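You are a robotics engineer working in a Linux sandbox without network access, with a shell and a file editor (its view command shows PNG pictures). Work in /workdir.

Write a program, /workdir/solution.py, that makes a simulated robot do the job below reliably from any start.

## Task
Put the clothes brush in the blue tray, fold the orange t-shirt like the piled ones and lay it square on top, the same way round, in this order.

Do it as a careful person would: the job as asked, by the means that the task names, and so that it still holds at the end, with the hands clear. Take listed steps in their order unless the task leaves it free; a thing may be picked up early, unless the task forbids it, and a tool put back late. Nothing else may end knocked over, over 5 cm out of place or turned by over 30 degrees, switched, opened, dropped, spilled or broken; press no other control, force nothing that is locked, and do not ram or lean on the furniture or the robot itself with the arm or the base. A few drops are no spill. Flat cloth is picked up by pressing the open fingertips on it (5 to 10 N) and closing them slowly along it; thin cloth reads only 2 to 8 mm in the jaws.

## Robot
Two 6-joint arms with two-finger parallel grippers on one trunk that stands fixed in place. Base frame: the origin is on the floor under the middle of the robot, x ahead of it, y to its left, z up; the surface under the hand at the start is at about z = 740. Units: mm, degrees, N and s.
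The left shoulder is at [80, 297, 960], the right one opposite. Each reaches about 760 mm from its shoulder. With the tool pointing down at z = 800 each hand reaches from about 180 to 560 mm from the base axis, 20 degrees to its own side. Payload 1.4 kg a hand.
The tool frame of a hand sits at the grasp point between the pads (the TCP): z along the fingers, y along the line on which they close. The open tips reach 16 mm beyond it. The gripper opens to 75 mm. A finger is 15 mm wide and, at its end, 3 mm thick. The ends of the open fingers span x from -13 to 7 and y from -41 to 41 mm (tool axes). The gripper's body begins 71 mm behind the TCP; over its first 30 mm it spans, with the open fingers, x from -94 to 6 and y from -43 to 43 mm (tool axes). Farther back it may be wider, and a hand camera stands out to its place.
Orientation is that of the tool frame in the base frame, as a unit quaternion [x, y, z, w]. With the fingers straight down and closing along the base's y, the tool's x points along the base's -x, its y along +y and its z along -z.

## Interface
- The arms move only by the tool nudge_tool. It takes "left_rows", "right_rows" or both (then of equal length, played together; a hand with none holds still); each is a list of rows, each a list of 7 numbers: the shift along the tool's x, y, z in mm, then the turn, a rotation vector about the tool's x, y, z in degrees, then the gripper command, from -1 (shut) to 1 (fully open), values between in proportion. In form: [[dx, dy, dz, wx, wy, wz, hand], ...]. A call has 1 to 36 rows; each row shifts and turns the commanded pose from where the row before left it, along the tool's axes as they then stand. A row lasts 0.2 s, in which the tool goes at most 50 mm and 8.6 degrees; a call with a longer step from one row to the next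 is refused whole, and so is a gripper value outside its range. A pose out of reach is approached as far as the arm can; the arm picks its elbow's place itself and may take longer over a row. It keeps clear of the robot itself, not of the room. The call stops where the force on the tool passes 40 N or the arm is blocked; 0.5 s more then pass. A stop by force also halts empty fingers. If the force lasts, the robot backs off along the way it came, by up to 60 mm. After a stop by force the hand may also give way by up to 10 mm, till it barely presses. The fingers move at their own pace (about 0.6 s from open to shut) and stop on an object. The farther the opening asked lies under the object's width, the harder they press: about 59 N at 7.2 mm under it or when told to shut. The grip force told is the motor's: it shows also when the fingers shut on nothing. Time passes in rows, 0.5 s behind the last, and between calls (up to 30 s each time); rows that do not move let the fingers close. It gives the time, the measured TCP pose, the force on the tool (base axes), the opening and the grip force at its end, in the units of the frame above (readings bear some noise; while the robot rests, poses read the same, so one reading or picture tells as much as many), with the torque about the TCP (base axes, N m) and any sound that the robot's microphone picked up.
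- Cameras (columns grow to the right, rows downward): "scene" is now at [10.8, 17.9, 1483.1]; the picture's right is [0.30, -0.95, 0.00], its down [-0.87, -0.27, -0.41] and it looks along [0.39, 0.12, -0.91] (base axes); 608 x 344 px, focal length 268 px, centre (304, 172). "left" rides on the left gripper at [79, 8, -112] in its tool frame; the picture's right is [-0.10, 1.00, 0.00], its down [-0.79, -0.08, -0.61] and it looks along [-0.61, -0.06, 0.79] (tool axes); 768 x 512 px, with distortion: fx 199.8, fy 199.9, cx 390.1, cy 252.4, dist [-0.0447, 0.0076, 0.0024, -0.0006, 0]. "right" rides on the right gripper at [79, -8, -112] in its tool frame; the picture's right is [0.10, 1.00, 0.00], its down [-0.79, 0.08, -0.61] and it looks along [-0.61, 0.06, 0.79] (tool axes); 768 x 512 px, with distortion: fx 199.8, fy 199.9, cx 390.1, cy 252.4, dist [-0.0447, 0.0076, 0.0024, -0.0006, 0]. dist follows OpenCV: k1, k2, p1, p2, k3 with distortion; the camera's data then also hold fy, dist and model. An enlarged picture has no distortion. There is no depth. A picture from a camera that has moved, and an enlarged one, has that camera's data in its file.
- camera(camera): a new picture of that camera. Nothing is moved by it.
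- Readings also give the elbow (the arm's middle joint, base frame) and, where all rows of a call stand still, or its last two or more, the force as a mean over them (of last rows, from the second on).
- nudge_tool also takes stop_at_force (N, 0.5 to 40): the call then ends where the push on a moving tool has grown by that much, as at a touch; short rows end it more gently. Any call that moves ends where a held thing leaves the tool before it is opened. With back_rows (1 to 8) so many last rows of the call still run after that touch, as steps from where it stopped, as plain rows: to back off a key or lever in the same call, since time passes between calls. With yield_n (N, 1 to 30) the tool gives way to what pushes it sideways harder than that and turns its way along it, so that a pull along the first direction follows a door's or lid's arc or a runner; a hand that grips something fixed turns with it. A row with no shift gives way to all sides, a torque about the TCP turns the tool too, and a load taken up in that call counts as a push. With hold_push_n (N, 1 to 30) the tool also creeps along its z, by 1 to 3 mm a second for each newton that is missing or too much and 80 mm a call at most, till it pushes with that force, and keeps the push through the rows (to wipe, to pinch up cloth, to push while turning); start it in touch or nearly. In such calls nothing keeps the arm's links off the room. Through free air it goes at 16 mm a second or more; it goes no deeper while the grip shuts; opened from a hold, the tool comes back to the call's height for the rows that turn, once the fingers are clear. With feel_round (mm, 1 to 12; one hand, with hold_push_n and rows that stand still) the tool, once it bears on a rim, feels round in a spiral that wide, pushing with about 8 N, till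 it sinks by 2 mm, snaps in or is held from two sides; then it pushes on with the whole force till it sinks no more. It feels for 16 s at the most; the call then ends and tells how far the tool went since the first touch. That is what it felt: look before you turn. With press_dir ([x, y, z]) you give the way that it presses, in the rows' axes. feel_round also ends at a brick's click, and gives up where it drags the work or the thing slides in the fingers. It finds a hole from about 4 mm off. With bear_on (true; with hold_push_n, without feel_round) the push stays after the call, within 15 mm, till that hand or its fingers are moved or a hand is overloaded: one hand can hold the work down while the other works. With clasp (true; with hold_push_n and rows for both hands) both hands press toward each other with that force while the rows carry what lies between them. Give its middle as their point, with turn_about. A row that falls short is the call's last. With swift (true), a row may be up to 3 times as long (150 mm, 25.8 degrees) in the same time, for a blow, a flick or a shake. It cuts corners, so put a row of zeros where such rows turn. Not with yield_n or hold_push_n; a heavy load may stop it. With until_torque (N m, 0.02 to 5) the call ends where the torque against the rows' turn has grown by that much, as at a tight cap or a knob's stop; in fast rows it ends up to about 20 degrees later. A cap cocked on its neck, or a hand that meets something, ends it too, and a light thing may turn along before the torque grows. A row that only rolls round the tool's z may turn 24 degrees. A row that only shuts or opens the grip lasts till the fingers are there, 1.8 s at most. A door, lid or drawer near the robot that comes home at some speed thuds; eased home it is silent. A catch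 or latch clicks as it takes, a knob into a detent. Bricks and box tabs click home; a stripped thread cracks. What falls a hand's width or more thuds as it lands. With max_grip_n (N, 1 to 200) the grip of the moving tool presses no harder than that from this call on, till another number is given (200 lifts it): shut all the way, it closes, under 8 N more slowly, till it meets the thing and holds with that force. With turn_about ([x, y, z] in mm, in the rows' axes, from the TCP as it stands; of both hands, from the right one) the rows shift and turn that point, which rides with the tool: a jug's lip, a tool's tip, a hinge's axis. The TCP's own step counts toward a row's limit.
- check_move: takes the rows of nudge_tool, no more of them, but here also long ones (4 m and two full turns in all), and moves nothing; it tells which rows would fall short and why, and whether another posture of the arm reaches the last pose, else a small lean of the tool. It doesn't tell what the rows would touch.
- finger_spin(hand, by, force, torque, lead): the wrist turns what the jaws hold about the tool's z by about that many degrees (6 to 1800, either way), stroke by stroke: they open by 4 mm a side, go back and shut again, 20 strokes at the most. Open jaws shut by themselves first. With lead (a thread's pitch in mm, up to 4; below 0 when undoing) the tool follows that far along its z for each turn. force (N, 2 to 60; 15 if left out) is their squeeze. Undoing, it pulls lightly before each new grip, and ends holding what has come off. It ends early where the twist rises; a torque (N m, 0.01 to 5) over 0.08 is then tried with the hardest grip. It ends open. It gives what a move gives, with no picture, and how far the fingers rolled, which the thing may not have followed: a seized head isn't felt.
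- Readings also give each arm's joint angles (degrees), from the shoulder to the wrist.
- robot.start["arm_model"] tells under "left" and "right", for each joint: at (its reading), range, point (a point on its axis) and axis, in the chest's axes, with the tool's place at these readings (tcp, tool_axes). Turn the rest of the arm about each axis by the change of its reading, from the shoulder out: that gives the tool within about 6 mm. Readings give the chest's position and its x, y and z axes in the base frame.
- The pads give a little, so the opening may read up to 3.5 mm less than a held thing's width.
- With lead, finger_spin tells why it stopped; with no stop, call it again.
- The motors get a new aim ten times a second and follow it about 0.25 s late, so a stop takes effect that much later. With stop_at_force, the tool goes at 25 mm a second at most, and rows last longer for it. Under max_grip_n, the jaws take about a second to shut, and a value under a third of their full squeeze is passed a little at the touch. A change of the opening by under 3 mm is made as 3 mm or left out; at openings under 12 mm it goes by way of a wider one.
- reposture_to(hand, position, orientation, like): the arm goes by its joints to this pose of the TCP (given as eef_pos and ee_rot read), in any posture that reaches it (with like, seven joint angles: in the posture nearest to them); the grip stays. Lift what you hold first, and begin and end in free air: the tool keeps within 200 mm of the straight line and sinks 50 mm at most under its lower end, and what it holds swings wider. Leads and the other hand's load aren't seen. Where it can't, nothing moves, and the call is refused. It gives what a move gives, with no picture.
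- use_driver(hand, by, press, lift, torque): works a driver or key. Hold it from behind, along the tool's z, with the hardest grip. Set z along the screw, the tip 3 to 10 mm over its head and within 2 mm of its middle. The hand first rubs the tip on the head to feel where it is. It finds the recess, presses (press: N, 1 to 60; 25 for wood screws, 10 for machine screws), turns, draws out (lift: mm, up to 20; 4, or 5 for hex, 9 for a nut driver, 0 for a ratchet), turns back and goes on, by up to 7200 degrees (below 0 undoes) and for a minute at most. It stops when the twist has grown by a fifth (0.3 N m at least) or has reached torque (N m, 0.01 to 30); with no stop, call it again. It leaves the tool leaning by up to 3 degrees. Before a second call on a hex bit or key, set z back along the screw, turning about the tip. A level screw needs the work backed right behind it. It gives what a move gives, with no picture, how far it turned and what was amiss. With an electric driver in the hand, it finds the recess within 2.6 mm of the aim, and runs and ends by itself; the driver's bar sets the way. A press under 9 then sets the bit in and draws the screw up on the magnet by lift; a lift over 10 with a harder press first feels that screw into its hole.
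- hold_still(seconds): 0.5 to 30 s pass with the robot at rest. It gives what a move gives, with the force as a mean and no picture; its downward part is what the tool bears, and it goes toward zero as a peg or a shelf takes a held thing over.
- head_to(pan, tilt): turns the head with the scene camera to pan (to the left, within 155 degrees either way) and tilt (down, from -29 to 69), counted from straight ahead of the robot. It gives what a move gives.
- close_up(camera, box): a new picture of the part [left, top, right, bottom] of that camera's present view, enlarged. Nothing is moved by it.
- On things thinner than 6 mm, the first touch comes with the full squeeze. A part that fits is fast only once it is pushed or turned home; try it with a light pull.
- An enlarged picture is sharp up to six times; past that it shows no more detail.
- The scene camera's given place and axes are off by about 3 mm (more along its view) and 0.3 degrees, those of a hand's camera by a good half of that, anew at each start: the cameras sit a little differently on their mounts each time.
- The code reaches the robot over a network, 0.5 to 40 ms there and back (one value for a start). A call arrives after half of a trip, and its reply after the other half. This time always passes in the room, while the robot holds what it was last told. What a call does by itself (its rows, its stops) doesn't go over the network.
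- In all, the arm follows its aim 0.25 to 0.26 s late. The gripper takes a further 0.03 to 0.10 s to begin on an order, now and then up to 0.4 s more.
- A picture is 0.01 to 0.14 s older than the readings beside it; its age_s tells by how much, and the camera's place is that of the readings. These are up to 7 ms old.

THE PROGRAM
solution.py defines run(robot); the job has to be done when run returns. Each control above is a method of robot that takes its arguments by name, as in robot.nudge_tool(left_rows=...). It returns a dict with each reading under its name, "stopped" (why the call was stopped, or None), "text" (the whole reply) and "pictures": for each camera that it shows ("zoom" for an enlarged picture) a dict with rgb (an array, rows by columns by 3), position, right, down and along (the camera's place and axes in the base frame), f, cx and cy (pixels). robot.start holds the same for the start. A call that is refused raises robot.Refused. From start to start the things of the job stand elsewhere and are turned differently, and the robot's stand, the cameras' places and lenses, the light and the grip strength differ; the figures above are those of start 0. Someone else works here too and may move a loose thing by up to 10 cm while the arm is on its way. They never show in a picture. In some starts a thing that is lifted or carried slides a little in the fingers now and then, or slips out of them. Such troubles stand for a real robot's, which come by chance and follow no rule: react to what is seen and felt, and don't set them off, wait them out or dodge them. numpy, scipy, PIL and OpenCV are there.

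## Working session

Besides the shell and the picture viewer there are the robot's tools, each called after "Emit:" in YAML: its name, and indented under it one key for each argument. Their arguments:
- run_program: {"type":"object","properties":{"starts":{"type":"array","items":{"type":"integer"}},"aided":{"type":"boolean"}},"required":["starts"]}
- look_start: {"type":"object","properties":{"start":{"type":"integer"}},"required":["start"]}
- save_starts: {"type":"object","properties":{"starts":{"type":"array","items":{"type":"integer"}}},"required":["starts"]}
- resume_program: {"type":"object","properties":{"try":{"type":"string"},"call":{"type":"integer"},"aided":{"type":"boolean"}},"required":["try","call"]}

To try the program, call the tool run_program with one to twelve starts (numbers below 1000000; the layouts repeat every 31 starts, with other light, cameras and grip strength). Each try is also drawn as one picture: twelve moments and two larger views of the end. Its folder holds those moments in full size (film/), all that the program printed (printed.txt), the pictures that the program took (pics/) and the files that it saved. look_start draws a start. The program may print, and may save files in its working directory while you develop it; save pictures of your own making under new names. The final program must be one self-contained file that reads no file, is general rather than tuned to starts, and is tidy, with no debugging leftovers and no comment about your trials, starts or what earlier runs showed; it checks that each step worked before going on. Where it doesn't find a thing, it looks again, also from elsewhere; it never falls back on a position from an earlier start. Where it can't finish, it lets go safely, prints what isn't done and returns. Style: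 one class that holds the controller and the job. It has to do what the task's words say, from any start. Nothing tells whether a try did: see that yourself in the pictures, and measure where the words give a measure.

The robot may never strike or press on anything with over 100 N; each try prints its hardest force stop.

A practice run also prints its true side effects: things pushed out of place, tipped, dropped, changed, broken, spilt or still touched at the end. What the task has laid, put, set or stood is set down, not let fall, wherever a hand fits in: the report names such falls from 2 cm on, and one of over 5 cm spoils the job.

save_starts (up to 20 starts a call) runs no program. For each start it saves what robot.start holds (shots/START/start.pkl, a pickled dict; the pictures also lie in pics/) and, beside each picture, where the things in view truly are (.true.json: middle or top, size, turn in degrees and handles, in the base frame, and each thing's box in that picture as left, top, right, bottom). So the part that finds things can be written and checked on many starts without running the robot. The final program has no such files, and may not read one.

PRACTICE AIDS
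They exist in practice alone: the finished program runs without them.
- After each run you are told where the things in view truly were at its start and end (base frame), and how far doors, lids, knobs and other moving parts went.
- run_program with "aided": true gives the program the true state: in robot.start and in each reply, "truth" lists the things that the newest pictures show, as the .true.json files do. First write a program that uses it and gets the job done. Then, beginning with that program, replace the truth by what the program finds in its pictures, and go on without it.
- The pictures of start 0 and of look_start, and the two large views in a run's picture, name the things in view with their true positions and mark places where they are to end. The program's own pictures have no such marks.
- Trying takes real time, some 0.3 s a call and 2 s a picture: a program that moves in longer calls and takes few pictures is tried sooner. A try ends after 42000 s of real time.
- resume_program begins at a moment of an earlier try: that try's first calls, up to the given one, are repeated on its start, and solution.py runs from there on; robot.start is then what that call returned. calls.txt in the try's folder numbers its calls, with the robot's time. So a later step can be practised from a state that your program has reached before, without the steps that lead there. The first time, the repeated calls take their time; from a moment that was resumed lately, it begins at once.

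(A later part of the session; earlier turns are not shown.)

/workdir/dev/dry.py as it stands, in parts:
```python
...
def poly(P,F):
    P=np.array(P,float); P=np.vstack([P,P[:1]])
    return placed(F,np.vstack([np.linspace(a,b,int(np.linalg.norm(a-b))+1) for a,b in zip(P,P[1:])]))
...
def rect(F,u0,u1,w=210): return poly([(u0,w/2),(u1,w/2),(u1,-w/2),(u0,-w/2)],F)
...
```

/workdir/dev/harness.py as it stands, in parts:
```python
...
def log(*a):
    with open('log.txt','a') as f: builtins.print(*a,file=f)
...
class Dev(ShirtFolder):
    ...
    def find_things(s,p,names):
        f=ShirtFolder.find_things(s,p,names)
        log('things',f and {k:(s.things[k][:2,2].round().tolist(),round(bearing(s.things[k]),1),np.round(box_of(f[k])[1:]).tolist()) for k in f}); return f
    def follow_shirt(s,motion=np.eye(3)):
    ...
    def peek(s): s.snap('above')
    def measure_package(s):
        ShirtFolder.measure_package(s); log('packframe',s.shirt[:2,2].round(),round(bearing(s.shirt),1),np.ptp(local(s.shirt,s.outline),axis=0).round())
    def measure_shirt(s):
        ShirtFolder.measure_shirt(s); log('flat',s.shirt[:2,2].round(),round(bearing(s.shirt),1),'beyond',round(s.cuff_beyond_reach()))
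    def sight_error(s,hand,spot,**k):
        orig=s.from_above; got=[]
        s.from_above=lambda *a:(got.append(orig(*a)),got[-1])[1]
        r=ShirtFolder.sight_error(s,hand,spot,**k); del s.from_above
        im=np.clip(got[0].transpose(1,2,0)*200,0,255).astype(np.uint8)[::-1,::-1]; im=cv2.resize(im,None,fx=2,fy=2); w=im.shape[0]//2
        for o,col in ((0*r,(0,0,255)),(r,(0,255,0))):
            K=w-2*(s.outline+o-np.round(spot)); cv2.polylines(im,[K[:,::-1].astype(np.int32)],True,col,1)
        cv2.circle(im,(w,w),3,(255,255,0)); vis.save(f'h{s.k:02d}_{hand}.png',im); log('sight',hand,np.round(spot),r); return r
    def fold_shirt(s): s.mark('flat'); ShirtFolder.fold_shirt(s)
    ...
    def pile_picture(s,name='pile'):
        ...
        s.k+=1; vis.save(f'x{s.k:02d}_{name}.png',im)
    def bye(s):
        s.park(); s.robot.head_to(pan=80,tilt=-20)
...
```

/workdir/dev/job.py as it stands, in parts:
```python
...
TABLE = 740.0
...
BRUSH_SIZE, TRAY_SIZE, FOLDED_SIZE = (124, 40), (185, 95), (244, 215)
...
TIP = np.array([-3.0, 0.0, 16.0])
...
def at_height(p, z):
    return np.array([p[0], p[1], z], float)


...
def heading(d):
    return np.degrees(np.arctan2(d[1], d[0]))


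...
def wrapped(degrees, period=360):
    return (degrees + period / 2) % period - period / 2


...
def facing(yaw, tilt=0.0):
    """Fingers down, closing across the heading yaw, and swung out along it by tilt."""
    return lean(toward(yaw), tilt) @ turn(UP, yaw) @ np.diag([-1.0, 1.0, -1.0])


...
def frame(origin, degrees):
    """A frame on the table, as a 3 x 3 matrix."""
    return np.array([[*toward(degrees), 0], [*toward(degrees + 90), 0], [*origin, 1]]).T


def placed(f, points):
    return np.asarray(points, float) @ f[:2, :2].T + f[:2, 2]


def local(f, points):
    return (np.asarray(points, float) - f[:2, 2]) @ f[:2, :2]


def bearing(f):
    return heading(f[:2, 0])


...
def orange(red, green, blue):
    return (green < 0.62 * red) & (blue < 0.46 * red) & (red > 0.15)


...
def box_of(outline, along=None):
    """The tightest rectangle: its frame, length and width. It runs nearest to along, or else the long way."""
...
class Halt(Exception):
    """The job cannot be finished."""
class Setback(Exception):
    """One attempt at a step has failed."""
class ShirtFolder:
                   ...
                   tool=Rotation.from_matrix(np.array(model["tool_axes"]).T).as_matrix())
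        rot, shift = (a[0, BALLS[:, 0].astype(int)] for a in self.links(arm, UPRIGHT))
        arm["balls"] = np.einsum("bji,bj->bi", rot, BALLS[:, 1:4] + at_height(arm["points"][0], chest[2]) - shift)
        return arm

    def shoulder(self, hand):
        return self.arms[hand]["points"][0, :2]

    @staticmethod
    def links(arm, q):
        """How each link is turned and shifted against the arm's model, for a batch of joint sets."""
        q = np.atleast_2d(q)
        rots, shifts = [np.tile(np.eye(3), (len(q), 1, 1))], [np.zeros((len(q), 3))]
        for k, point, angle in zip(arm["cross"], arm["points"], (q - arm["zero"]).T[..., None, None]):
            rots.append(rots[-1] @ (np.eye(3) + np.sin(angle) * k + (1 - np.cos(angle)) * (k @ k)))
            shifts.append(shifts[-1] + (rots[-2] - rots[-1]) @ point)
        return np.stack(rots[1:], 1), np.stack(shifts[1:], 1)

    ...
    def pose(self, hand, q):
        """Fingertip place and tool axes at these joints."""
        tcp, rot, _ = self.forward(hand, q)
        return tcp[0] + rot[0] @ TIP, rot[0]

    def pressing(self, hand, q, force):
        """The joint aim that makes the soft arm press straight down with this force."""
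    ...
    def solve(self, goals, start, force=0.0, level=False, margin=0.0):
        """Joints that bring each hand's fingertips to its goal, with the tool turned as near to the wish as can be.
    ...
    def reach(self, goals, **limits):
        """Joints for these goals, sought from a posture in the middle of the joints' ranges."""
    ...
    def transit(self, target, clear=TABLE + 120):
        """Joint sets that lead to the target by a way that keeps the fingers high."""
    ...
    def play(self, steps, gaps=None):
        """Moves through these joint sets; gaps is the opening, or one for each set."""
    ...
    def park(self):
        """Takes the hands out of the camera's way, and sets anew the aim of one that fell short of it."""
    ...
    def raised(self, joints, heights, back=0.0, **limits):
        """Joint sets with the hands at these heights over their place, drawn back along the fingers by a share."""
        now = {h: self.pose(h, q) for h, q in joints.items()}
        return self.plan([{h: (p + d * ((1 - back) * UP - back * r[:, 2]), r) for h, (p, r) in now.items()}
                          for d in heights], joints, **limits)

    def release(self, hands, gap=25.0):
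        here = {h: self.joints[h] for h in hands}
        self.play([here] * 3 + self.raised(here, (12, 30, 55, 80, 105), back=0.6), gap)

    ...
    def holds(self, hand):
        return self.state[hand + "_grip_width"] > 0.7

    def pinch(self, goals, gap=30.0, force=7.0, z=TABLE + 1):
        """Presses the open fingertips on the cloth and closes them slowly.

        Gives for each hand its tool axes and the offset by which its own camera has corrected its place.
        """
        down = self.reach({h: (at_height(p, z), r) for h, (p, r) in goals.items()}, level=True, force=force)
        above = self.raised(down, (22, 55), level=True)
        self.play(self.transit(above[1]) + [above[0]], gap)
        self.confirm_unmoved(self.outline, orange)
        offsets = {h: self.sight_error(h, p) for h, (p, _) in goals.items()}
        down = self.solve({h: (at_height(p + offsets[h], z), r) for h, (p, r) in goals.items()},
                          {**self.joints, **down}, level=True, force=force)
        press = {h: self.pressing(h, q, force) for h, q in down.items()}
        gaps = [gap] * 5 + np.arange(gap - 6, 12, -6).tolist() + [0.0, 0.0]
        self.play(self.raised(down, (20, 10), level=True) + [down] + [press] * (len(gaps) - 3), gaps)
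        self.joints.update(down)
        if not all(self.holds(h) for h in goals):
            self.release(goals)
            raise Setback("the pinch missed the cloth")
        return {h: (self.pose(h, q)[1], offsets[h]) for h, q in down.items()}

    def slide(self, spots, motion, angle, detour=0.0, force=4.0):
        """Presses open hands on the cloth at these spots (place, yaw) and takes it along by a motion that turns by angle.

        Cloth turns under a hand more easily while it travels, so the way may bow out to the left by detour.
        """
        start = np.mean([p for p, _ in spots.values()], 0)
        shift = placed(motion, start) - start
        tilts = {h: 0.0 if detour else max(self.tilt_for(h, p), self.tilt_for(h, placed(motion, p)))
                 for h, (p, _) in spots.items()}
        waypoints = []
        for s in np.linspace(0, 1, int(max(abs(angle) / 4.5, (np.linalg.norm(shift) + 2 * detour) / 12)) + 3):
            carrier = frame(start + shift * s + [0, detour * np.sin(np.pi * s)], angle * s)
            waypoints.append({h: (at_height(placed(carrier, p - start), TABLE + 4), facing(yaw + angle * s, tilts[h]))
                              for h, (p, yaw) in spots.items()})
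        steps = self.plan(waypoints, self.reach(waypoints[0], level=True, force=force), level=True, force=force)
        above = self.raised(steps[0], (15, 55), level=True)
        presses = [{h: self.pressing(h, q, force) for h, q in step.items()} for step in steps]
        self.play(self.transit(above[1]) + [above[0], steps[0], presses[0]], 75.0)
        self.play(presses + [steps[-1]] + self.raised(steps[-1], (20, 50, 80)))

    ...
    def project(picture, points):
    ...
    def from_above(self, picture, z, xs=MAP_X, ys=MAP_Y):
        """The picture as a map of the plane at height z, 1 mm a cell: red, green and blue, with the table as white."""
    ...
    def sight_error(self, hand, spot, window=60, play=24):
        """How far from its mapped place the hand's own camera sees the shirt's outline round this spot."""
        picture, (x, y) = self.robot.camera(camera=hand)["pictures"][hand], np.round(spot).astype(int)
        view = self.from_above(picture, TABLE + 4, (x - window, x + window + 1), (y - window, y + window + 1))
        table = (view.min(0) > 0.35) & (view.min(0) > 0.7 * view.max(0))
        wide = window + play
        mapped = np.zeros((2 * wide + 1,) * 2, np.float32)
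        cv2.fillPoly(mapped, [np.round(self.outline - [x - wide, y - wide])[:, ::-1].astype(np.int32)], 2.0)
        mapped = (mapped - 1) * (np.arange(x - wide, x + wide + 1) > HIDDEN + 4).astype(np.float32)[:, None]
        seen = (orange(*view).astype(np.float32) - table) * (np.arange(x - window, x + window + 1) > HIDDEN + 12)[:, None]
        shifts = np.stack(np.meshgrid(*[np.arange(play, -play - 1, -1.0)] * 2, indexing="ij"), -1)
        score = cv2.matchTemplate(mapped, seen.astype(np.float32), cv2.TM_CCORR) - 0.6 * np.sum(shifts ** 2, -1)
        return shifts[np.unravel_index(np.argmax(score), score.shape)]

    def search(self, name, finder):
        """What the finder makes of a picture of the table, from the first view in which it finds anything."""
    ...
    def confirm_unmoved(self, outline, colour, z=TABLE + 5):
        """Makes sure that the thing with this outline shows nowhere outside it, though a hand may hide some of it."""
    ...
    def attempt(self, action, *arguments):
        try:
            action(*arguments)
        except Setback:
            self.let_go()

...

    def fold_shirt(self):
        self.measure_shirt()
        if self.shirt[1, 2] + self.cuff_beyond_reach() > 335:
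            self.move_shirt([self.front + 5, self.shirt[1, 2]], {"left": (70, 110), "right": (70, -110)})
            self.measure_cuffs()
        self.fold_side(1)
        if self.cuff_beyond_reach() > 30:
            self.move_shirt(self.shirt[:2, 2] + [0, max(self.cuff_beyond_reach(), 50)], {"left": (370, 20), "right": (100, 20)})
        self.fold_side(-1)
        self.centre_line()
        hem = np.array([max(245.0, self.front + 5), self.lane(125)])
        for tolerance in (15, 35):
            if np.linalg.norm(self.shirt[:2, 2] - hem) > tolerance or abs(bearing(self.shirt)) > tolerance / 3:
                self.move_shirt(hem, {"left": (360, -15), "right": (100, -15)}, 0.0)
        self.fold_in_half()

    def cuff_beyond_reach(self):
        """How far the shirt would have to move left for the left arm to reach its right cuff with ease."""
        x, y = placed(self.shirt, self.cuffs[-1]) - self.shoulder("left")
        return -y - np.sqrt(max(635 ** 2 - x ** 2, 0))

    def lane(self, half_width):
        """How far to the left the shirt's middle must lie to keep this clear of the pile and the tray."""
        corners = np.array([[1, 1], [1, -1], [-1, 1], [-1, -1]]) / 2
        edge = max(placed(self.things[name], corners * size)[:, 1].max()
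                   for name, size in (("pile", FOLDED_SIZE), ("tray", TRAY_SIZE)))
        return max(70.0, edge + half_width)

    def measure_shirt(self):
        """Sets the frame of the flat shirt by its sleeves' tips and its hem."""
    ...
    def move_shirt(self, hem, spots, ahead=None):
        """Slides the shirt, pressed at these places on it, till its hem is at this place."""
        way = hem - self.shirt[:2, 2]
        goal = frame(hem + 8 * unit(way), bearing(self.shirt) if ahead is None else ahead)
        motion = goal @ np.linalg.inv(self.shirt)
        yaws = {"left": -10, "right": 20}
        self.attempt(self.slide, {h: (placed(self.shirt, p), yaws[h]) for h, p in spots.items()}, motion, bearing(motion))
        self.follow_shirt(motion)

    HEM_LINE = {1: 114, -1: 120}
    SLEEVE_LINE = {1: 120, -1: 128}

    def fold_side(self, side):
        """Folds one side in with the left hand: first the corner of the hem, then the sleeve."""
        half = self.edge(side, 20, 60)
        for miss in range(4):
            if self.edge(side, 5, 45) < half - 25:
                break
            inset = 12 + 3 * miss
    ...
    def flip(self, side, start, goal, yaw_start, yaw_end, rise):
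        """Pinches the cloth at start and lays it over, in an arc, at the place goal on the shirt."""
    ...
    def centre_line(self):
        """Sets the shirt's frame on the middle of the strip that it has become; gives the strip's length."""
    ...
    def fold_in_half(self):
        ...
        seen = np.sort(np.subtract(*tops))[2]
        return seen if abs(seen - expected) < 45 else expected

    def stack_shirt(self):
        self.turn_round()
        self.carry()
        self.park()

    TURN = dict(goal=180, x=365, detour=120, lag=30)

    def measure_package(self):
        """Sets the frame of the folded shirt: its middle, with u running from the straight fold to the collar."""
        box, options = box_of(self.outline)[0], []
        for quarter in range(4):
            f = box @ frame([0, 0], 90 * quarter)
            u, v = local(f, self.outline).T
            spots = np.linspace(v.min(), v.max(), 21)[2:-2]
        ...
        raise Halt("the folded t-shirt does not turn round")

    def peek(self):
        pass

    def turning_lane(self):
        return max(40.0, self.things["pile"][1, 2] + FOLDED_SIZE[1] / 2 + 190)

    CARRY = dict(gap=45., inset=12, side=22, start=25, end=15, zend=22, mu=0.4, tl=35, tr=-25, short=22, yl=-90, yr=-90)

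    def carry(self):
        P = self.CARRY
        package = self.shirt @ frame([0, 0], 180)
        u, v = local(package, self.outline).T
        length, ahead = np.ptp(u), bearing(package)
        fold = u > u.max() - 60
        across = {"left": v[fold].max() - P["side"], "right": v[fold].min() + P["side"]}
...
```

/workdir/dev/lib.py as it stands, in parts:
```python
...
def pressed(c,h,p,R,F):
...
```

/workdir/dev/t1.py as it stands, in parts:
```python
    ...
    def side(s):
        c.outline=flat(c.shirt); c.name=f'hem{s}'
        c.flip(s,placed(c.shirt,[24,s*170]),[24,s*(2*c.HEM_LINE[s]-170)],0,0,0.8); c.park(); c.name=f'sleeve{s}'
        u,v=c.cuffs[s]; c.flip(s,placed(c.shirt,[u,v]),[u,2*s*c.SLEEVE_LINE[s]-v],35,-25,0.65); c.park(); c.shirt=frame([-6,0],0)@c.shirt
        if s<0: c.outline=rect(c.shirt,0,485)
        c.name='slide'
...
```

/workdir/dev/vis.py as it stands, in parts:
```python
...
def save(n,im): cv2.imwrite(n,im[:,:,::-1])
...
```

View /workdir/dev/t.png

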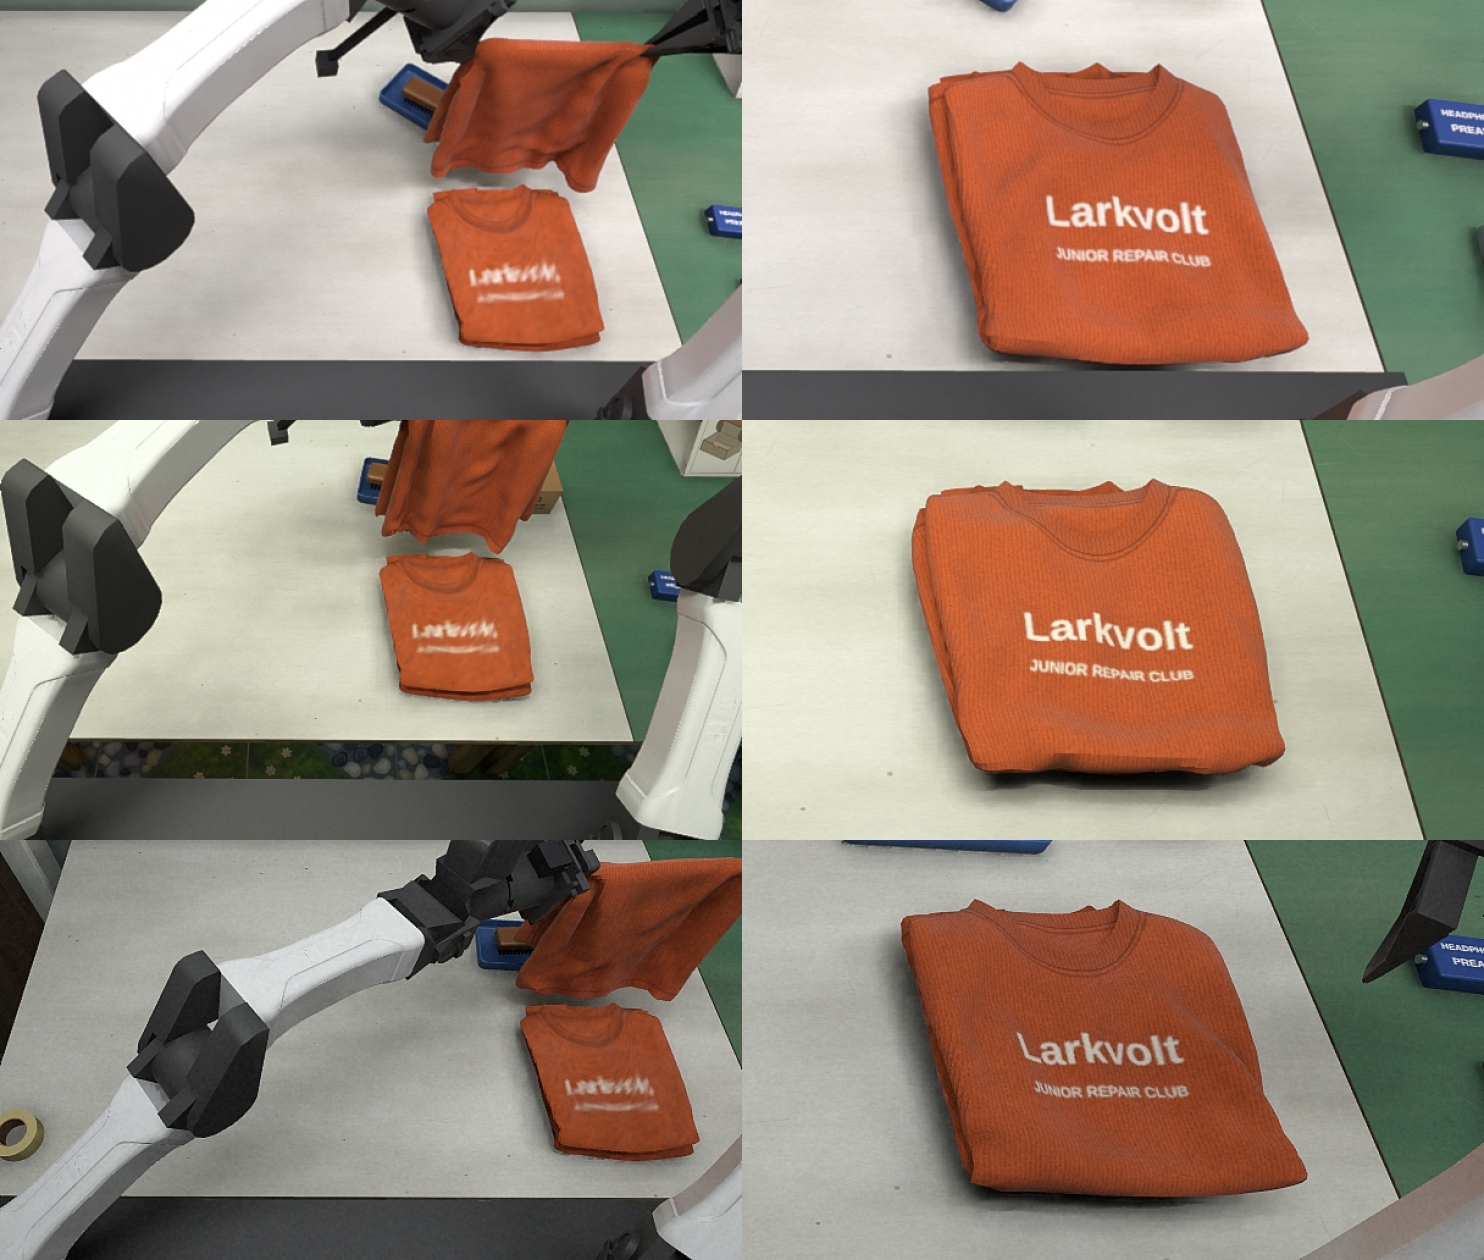

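```bash
cd /workdir; grep -E "slide|pinch" runs/024_start500/log.txt | cut -c1-170; grep -E "slide" runs/024_start508/log.txt | cut -c1-170;  for d in runs/024_*; do grep -E "^things" $d/log.txt | cut -c1-220 | head -2; done
```

```text
17 [30.4/27] slide  | l [361 345 741] z[-0.   -0.01 -1.  ] F[-2  0  3] w75.0 | r [374 124 749] z[ 0.27  0.1  -0.96] F[3 4 6] w74.8
18 [32.9/49] slide  | l [316 342 818] z[-0.01 -0.   -1.  ] F[-1 -1 -2] w75.0 | r [329 119 814] z[ 0.27  0.08 -0.96] F[-1 -3 -2] w75.0
21 [40.3/54] pinch  | l [279 388 767] z[-0.08 -0.01 -1.  ] F[0 1 2] w29.5
24 [44.5/84] pinch  | l [278 398 741] z[-0.08 -0.02 -1.  ] F[ 2 -1  6] w3.1
29 [54.0/114] pinch  | l [590 508 773] z[ 0.33  0.26 -0.9 ] F[6 1 0] w30.1
32 [57.0/132] pinch  | l [592 516 747] z[ 0.32  0.26 -0.91] F[1 0 9] w2.2
37 [75.8/201] slide  | l [626 282 749] z[ 0.41 -0.07 -0.91] F[0 0 4] w74.6 | r [362 265 757] z[ 0.65  0.25 -0.72] F[0 6 6] w75.0
38 [79.4/229] slide  | l [627 362 822] z[ 0.47 -0.08 -0.88] F[7 0 0] w74.6 | r [357 331 823] z[ 0.32  0.71 -0.63] F[-1 -2  0] w75.0
41 [92.2/238] pinch  | l [656  69 775] z[ 0.54 -0.31 -0.79] F[1 0 2] w29.9
44 [96.1/265] pinch  | l [667  46 751] z[ 0.55 -0.33 -0.77] F[-1  0  8] w0.0
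SETBACK flip the pinch missed the cloth
49 [109.8/289] pinch  | l [652  74 773] z[ 0.52 -0.31 -0.79] F[-6  2  0] w30.1
52 [113.3/311] pinch  | l [669  47 751] z[ 0.54 -0.33 -0.77] F[1 1 8] w2.4
17 [33.3/36] slide  | l [363 399 743] z[-0.   -0.01 -1.  ] F[0 0 1] w75.0 | r [374 182 754] z[ 0.41  0.16 -0.9 ] F[3 4 8] w74.7
18 [35.9/60] slide  | l [316 397 819] z[-0.02 -0.01 -1.  ] F[ 1  0 -2] w75.0 | r [330 176 813] z[ 0.4   0.13 -0.91] F[ 0 -2 -1] w75.0
53 [113.2/348] slide  | l [615 297 755] z[ 0.56 -0.09 -0.82] F[-4  0  2] w75.0 | r [353 290 762] z[ 0.63  0.36 -0.69] F[ -3 -10   3] w75.0
54 [114.1/356] slide  | l [613 296 748] z[ 0.55 -0.09 -0.83] F[-1  0  5] w75.0 | r [356 293 760] z[ 0.64  0.37 -0.68] F[-3 -7  6] w75.0
55 [120.0/414] slide  | l [620  52 809] z[ 0.53 -0.1  -0.84] F[ 2 -1 -2] w75.0 | r [358  47 816] z[ 0.61  0.2  -0.76] F[ 1  1 -2] w75.0
69 [159.3/593] slide  | l [526  72 748] z[ 0.01 -0.01 -1.  ] F[ 6 -2  6] w75.0
70 [167.1/684] slide  | l [442 170 744] z[ 0.01  0.03 -1.  ] F[4 0 5] w75.0
71 [170.8/727] slide  | l [407  82 817] z[-0.01  0.02 -1.  ] F[-1  0 -2] w75.0
things {'brush': ([326.0, -72.0], np.float64(-12.3), [125.0, 39.0]), 'tray': ([604.0, -216.0], np.float64(51.1), [187.0, 104.0]), 'pile': ([319.0, -289.0], np.float64(4.0), [244.0, 209.0])}
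things {'brush': ([607.0, -216.0], np.float64(55.6), [122.0, 48.0]), 'tray': ([603.0, -216.0], np.float64(51.2), [186.0, 103.0]), 'pile': ([318.0, -289.0], np.float64(4.0), [244.0, 210.0])}
things {'brush': ([239.0, -170.0], np.float64(7.7), [111.0, 39.0]), 'tray': ([597.0, -266.0], np.float64(-84.0), [188.0, 103.0]), 'pile': ([316.0, -356.0], np.float64(6.0), [242.0, 210.0])}
things {'brush': ([595.0, -287.0], np.float64(-85.0), [125.0, 45.0]), 'tray': ([596.0, -266.0], np.float64(-84.3), [187.0, 103.0]), 'pile': ([317.0, -356.0], np.float64(6.0), [242.0, 210.0])}
things {'brush': ([385.0, -34.0], np.float64(-46.4), [124.0, 41.0]), 'tray': ([640.0, -229.0], np.float64(87.3), [187.0, 107.0]), 'pile': ([411.0, -261.0], np.float64(3.5), [246.0, 209.0])}
things {'brush': ([656.0, -221.0], np.float64(84.1), [122.0, 50.0]), 'tray': ([639.0, -229.0], np.float64(87.5), [187.0, 106.0]), 'pile': ([411.0, -261.0], np.float64(3.5), [246.0, 208.0])}
things {'brush': ([373.0, -76.0], np.float64(-11.5), [127.0, 39.0]), 'tray': ([705.0, -184.0], np.float64(-68.6), [191.0, 106.0]), 'pile': ([359.0, -306.0], np.float64(1.2), [246.0, 210.0])}
things {'brush': ([714.0, -180.0], np.float64(-61.1), [128.0, 48.0]), 'tray': ([701.0, -185.0], np.float64(-69.1), [191.0, 106.0]), 'pile': ([359.0, -306.0], np.float64(1.1), [246.0, 210.0])}
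things {'brush': ([363.0, -47.0], np.float64(12.5), [126.0, 39.0]), 'tray': ([699.0, -181.0], np.float64(76.8), [184.0, 107.0]), 'pile': ([413.0, -223.0], np.float64(3.8), [247.0, 208.0])}
things {'brush': ([703.0, -165.0], np.float64(75.8), [122.0, 50.0]), 'tray': ([692.0, -182.0], np.float64(78.5), [184.0, 106.0]), 'pile': ([413.0, -223.0], np.float64(3.3), [246.0, 209.0])}
things {'brush': ([456.0, -224.0], np.float64(-3.3), [128.0, 40.0]), 'tray': ([606.0, -377.0], np.float64(86.2), [189.0, 107.0]), 'pile': ([360.0, -432.0], np.float64(1.2), [245.0, 213.0])}
things {'brush': ([615.0, -377.0], np.float64(-87.2), [127.0, 46.0]), 'tray': ([605.0, -377.0], np.float64(86.2), [189.0, 106.0]), 'pile': ([360.0, -432.0], np.float64(1.2), [245.0, 212.0])}
```

```bash
cd /workdir/dev; cp job.py job_v1.py; python - <<'E'
s=open('job.py').read()
def rep(a,b,c=1):
    global s
    assert s.count(a)>=1,a
    s=s.replace(a,b)
def between(a,b,new):
    global s
    i=s.index(a); j=s.index(b,i); s=s[:i]+new+s[j:]
between('    def pinch(self','    def slide(self','''    def pinch(self, goals, gap=30.0, force=7.0, z=TABLE + 1):
        """Presses the open fingertips on the cloth and closes them slowly.

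        The hands first touch lightly, and their own cameras correct the place. Gives their tool axes and corrections.
        """
        first = self.reach({h: (at_height(p, z), r) for h, (p, r) in goals.items()}, level=True, force=force)
        above = self.raised(first, (55, 28, 12), level=True)
        self.play(self.transit(above[0]) + above[1:] + [first] + [self.pressed(first, force / 2)] * 2, gap)
        self.joints.update(first)
        self.confirm_unmoved(self.outline, orange)
        offsets = {h: self.sight_error(h, p) for h, (p, _) in goals.items()}
        down = self.solve({h: (at_height(p + offsets[h], z), r) for h, (p, r) in goals.items()},
                          self.joints, level=True, force=force)
        steps = [first, above[2], above[2]] + self.raised(down, (14, 14, 6), level=True) + [down]
        gaps = [gap] * (len(steps) + 2) + np.arange(gap - 6, 12, -6).tolist() + [0.0, 0.0]
        self.play(steps + [self.pressed(down, force)] * (len(gaps) - len(steps)), gaps)
        self.joints.update(down)
        if not all(self.holds(h) for h in goals):
            self.release(goals)
            raise Setback("the pinch missed the cloth")
        return {h: (self.pose(h, q)[1], offsets[h]) for h, q in down.items()}

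''')
rep('''    @staticmethod
    def room(shapes):''','''    def pressed(self, joints, force):
        return {h: self.pressing(h, q, force) for h, q in joints.items()}

    @staticmethod
    def room(shapes):''')
rep("presses = [{h: self.pressing(h, q, force) for h, q in step.items()} for step in steps]","presses = [self.pressed(step, force) for step in steps]")
rep('''        """How far from its mapped place the hand's own camera sees the shirt's outline round this spot."""
        picture, (x, y) = self.robot.camera(camera=hand)["pictures"][hand], np.round(spot).astype(int)
        view = self.from_above(picture, TABLE + 4, (x''','''        """How far the hand, which touches the table, must move to be at this spot of the shirt's mapped outline."""
        picture, (x, y) = self.robot.camera(camera=hand)["pictures"][hand], np.round(spot).astype(int)
        rot = Rotation.from_quat(self.state[hand + "_ee_rot"]).as_matrix()
        tip = self.state[hand + "_eef_pos"] + rot @ TIP
        view = self.from_above(picture, tip[2] + 2 - 10 * abs(rot[2, 0]), (x''')
rep("        return shifts[np.unravel_index(np.argmax(score), score.shape)]","        return shifts[np.unravel_index(np.argmax(score), score.shape)] + 0.6 * (spot - tip[:2])")
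between('    def fold_shirt(self):','    def lane(self','''    def fold_shirt(self):
        self.measure_shirt()
        self.fold_side(1)
        x, y = placed(self.shirt, self.cuffs[-1]) - self.shoulder("left")
        if np.hypot(x, y) > 700:
            closer = self.shirt[:2, 2] + [0, -y - np.sqrt(max(670 ** 2 - x ** 2, 300 ** 2))]
            self.move_shirt(closer, {"left": (370, 20), "right": (100, 20)})
        self.fold_side(-1)
        self.centre_line()
        hem = np.array([max(245.0, self.front + 5), self.lane(125)])
        for tolerance in (15, 35):
            if np.linalg.norm(self.shirt[:2, 2] - hem) > tolerance or abs(bearing(self.shirt)) > tolerance / 3:
                self.move_shirt(hem, {"left": (360, -15), "right": (100, -40)}, 0.0)
        self.fold_in_half()

''')
rep('''        self.measure_cuffs()

    def measure_cuffs(self):
''','')
rep("HEM_LINE = {1: 114, -1: 120}","HEM_LINE = {1: 102, -1: 106}")
rep("SLEEVE_LINE = {1: 120, -1: 128}","SLEEVE_LINE = {1: 122, -1: 126}")
between('    TURN = dict(','    def peek(self)','''    TURN = dict(goal=178, x=365, detour=120, grip=0.88)

    def measure_package(self, expected):
        """Sets the frame of the folded shirt: its middle, with u running from the straight fold to the collar."""
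        box, options = box_of(self.outline)[0], []
        for quarter in range(4):
            f = box @ frame([0, 0], 90 * quarter)
            u, v = local(f, self.outline).T
            spots = np.linspace(v.min(), v.max(), 21)[2:-2]
            near, far = (np.array([pick(u[np.abs(v - s) < 3]) for s in spots]) for pick in (np.min, np.max))
            line = np.polyfit(spots, near, 1)
            doubt = np.std(near - np.polyval(line, spots)) - np.std(far) / 3 + abs(wrapped(bearing(f) - expected)) / 8
            options.append((doubt, f @ frame([0, 0], -np.degrees(line[0]))))
        f = min(options, key=lambda o: o[0])[1]
        points = local(f, self.outline)
        self.shirt = f @ frame((points.min(0) + points.max(0)) / 2, 0)

    def turn_round(self):
        """Twists the package clockwise under the left hand till its collar points at the robot."""
        P = self.TURN
        goal, expected = np.array([max(P["x"], self.front + 150), self.turning_lane()]), bearing(self.shirt)
        for _ in range(5):
            self.measure_package(expected)
            missing, centre = wrapped(P["goal"] - bearing(self.shirt) + 90) - 90, self.shirt[:2, 2]
            if abs(missing) < 20 and np.linalg.norm(goal - centre) < 60:
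                return
            stroke = np.clip(missing / P["grip"], -220, 220)
            yaw = heading((centre + goal) / 2 - self.shoulder("left")) - stroke / 2
            self.attempt(self.slide, {"left": (centre, yaw)}, frame(goal, stroke) @ frame(-centre, 0), stroke, P["detour"])
            self.outline, expected = self.search("t-shirt", self.find_shirt), bearing(self.shirt) + stroke * P["grip"]
        raise Halt("the folded t-shirt does not turn round")

''')
rep("start=25, end=15,","start=8, end=40,")
open('job.py','w').write(s)
s=open('harness.py').read()
s=s.replace("def measure_package(s):\n        ShirtFolder.measure_package(s);","def measure_package(s,e):\n        ShirtFolder.measure_package(s,e);")
s=s.replace(",'beyond',round(s.cuff_beyond_reach())","")
s=s.replace("log('sight',hand,np.round(spot),r)","log('sight',hand,np.round(spot),r.round())")
s=s.replace("round(bearing(s.things[k]),1)","float(round(bearing(s.things[k]),1))")
open('harness.py','w').write(s)
s=open('t1.py').read()
s=s.replace("c.flip(s,placed(c.shirt,[u,v]),","c.flip(s,placed(c.shirt,[u-35,v-s*33]),").replace("c.outline=rect(c.shirt,0,485)","c.outline=poly([(0,90),(485,105),(485,-105),(0,-90)],c.shirt)")
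open('t1.py','w').write(s)
E
python t1.py 0 2 4 8 12 16 18 24
```

```text
0 [194. 227.] [ 323. -282.]
   slid to [248.  63.]
2 [194.  77.] [ 304. -424.]
   slid to [253.  69.]
   carry170 carry/follow: rows 23 room 97 miss 0 dR 51/30 jump 9
   carry170 carry/follow: rows 23 room 2 miss 0 dR 48/28 jump 4
   carry185 carry/follow: rows 24 room 93 miss 0 dR 51/27 jump 9
   carry185 carry/follow: rows 23 room 2 miss 0 dR 48/25 jump 4
4 [294. 227.] [ 412. -257.]
   slid to [256.  62.]
   carry170 carry/follow: rows 16 room 88 miss 0 dR 34/26 jump 5
   carry170 carry/follow: rows 23 room 86 miss 0 dR 32/24 jump 9
   carry185 carry/follow: rows 16 room 89 miss 0 dR 34/23 jump 6
   carry185 carry/follow: rows 23 room 86 miss 0 dR 32/21 jump 9
8 [208. 108.] [ 318. -365.]
   slid to [251.  65.]
   carry170 carry/follow: rows 20 room 97 miss 0 dR 38/26 jump 6
   carry170 carry/follow: rows 23 room 16 miss 0 dR 36/24 jump 6
   carry185 carry/follow: rows 21 room 93 miss 0 dR 38/23 jump 9
   carry185 carry/follow: rows 23 room 16 miss 0 dR 36/21 jump 6
12 [294. 277.] [ 419. -221.]
   slid to [257.  62.]
   carry170 carry/follow: rows 16 room 91 miss 0 dR 31/27 jump 5
   carry170 carry/follow: rows 23 room 86 miss 0 dR 29/25 jump 9
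   carry185 carry/follow: rows 16 room 91 miss 0 dR 31/22 jump 5
   carry185 carry/follow: rows 23 room 87 miss 0 dR 29/20 jump 9
16 [234.  58.] [ 366. -425.]
   slid to [228. 170.]
   slid to [247.  62.]
   carry170 carry/follow: rows 25 room 97 miss 3 dR 71/36 jump 19
   carry170 carry/follow: rows 23 room 59 miss 1 dR 68/33 jump 8
   carry185 carry/follow: rows 25 room 93 miss 3 dR 71/32 jump 20
   carry185 carry/follow: rows 23 room 59 miss 1 dR 68/30 jump 8
18 [240.  56.] [ 356. -413.]
   slid to [234. 179.]
   slid to [246.  62.]
   carry170 carry/follow: rows 23 room 97 miss 0 dR 57/33 jump 11
   carry170 carry/follow: rows 23 room 48 miss 0 dR 54/31 jump 5
   carry185 carry/follow: rows 24 room 94 miss 0 dR 57/30 jump 11
   carry185 carry/follow: rows 23 room 48 miss 0 dR 54/28 jump 5
24 [244. 277.] [ 366. -231.]
   slid to [246.  86.]
```

```bash
cd /workdir/dev; python - <<'E'
s=open('harness.py').read()
s=s.replace("    def bye(s):","""    def top_view(s):
        c=s.things['pile'][:2,2]
        q=s.reach({'right':(np.array([c[0]+40,c[1],930.]),facing(0,-15))}); s.play(s.transit(q),75.)
        p=s.robot.camera(camera='right')['pictures']['right']
        x0,x1,y0,y1=int(c[0])-160,int(c[0])+170,int(c[1])-160,int(c[1])+160
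        v=s.from_above(p,783,(x0,x1),(y0,y1)); m=cv2.morphologyEx(orange(*v).astype(np.uint8),cv2.MORPH_OPEN,np.ones((3,3),np.uint8))
        cs=[k for k in cv2.findContours(m,cv2.RETR_EXTERNAL,cv2.CHAIN_APPROX_NONE)[0] if cv2.contourArea(k)>300]
        X,Y=np.meshgrid(np.arange(x0,x1,2/3),np.arange(y0,y1,2/3),indexing='ij'); px=s.project(p,np.stack([X,Y,X*0+783],-1)).astype(np.float32)-0.5
        im=np.ascontiguousarray(cv2.remap(p['rgb'],px[...,0],px[...,1],cv2.INTER_CUBIC)[::-1,::-1])
        if cs:
            o=np.vstack(cs)[:,0,::-1]+np.array([x0,y0],float); f=s.things['pile']; l=local(f,o); f=f@frame((l.min(0)+l.max(0))/2,0)
            b=box_of(o,0); log('TOP size',np.ptp(l,axis=0).round(),'box',np.round(b[1:]),'angle',round(bearing(b[0])-bearing(f),1),'cam',np.round(p['position']-[*c,0]))
            K=placed(f,np.array([[1,1],[1,-1],[-1,-1],[-1,1]])/2*FOLDED_SIZE)
            cv2.polylines(im,[np.c_[(y1-K[:,1])*1.5,(x1-K[:,0])*1.5].astype(np.int32)],True,(0,255,0),1)
        s.k+=1; vis.save(f'x{s.k:02d}_top.png',im); s.park()
    def bye(s):""")
open('harness.py','w').write(s)
E
cat > full.py <<'E'
import sys; sys.path.insert(0,'/workdir/dev')
from harness import *
def run(robot):
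    c=Dev(robot); c.run(); c.pile_picture(); c.top_view()
E
cp full.py ../solution.py
cat > lg.sh <<'E'
# lg.sh RUN : short logs
for d in /workdir/runs/$1_*; do echo "== $(basename $d) $(cat $d/printed.txt | head -3)"; grep -E "^(${2:-shirt|sight|package|packframe|SETBACK|TOP|stack| +!})" $d/log.txt | sed -e 's/\. / /g; s/\.\]/]/g; s/  */ /g; s/, /,/g' | cut -c1-130; done
E
python -c "import harness"
```

```text
(no output)
```

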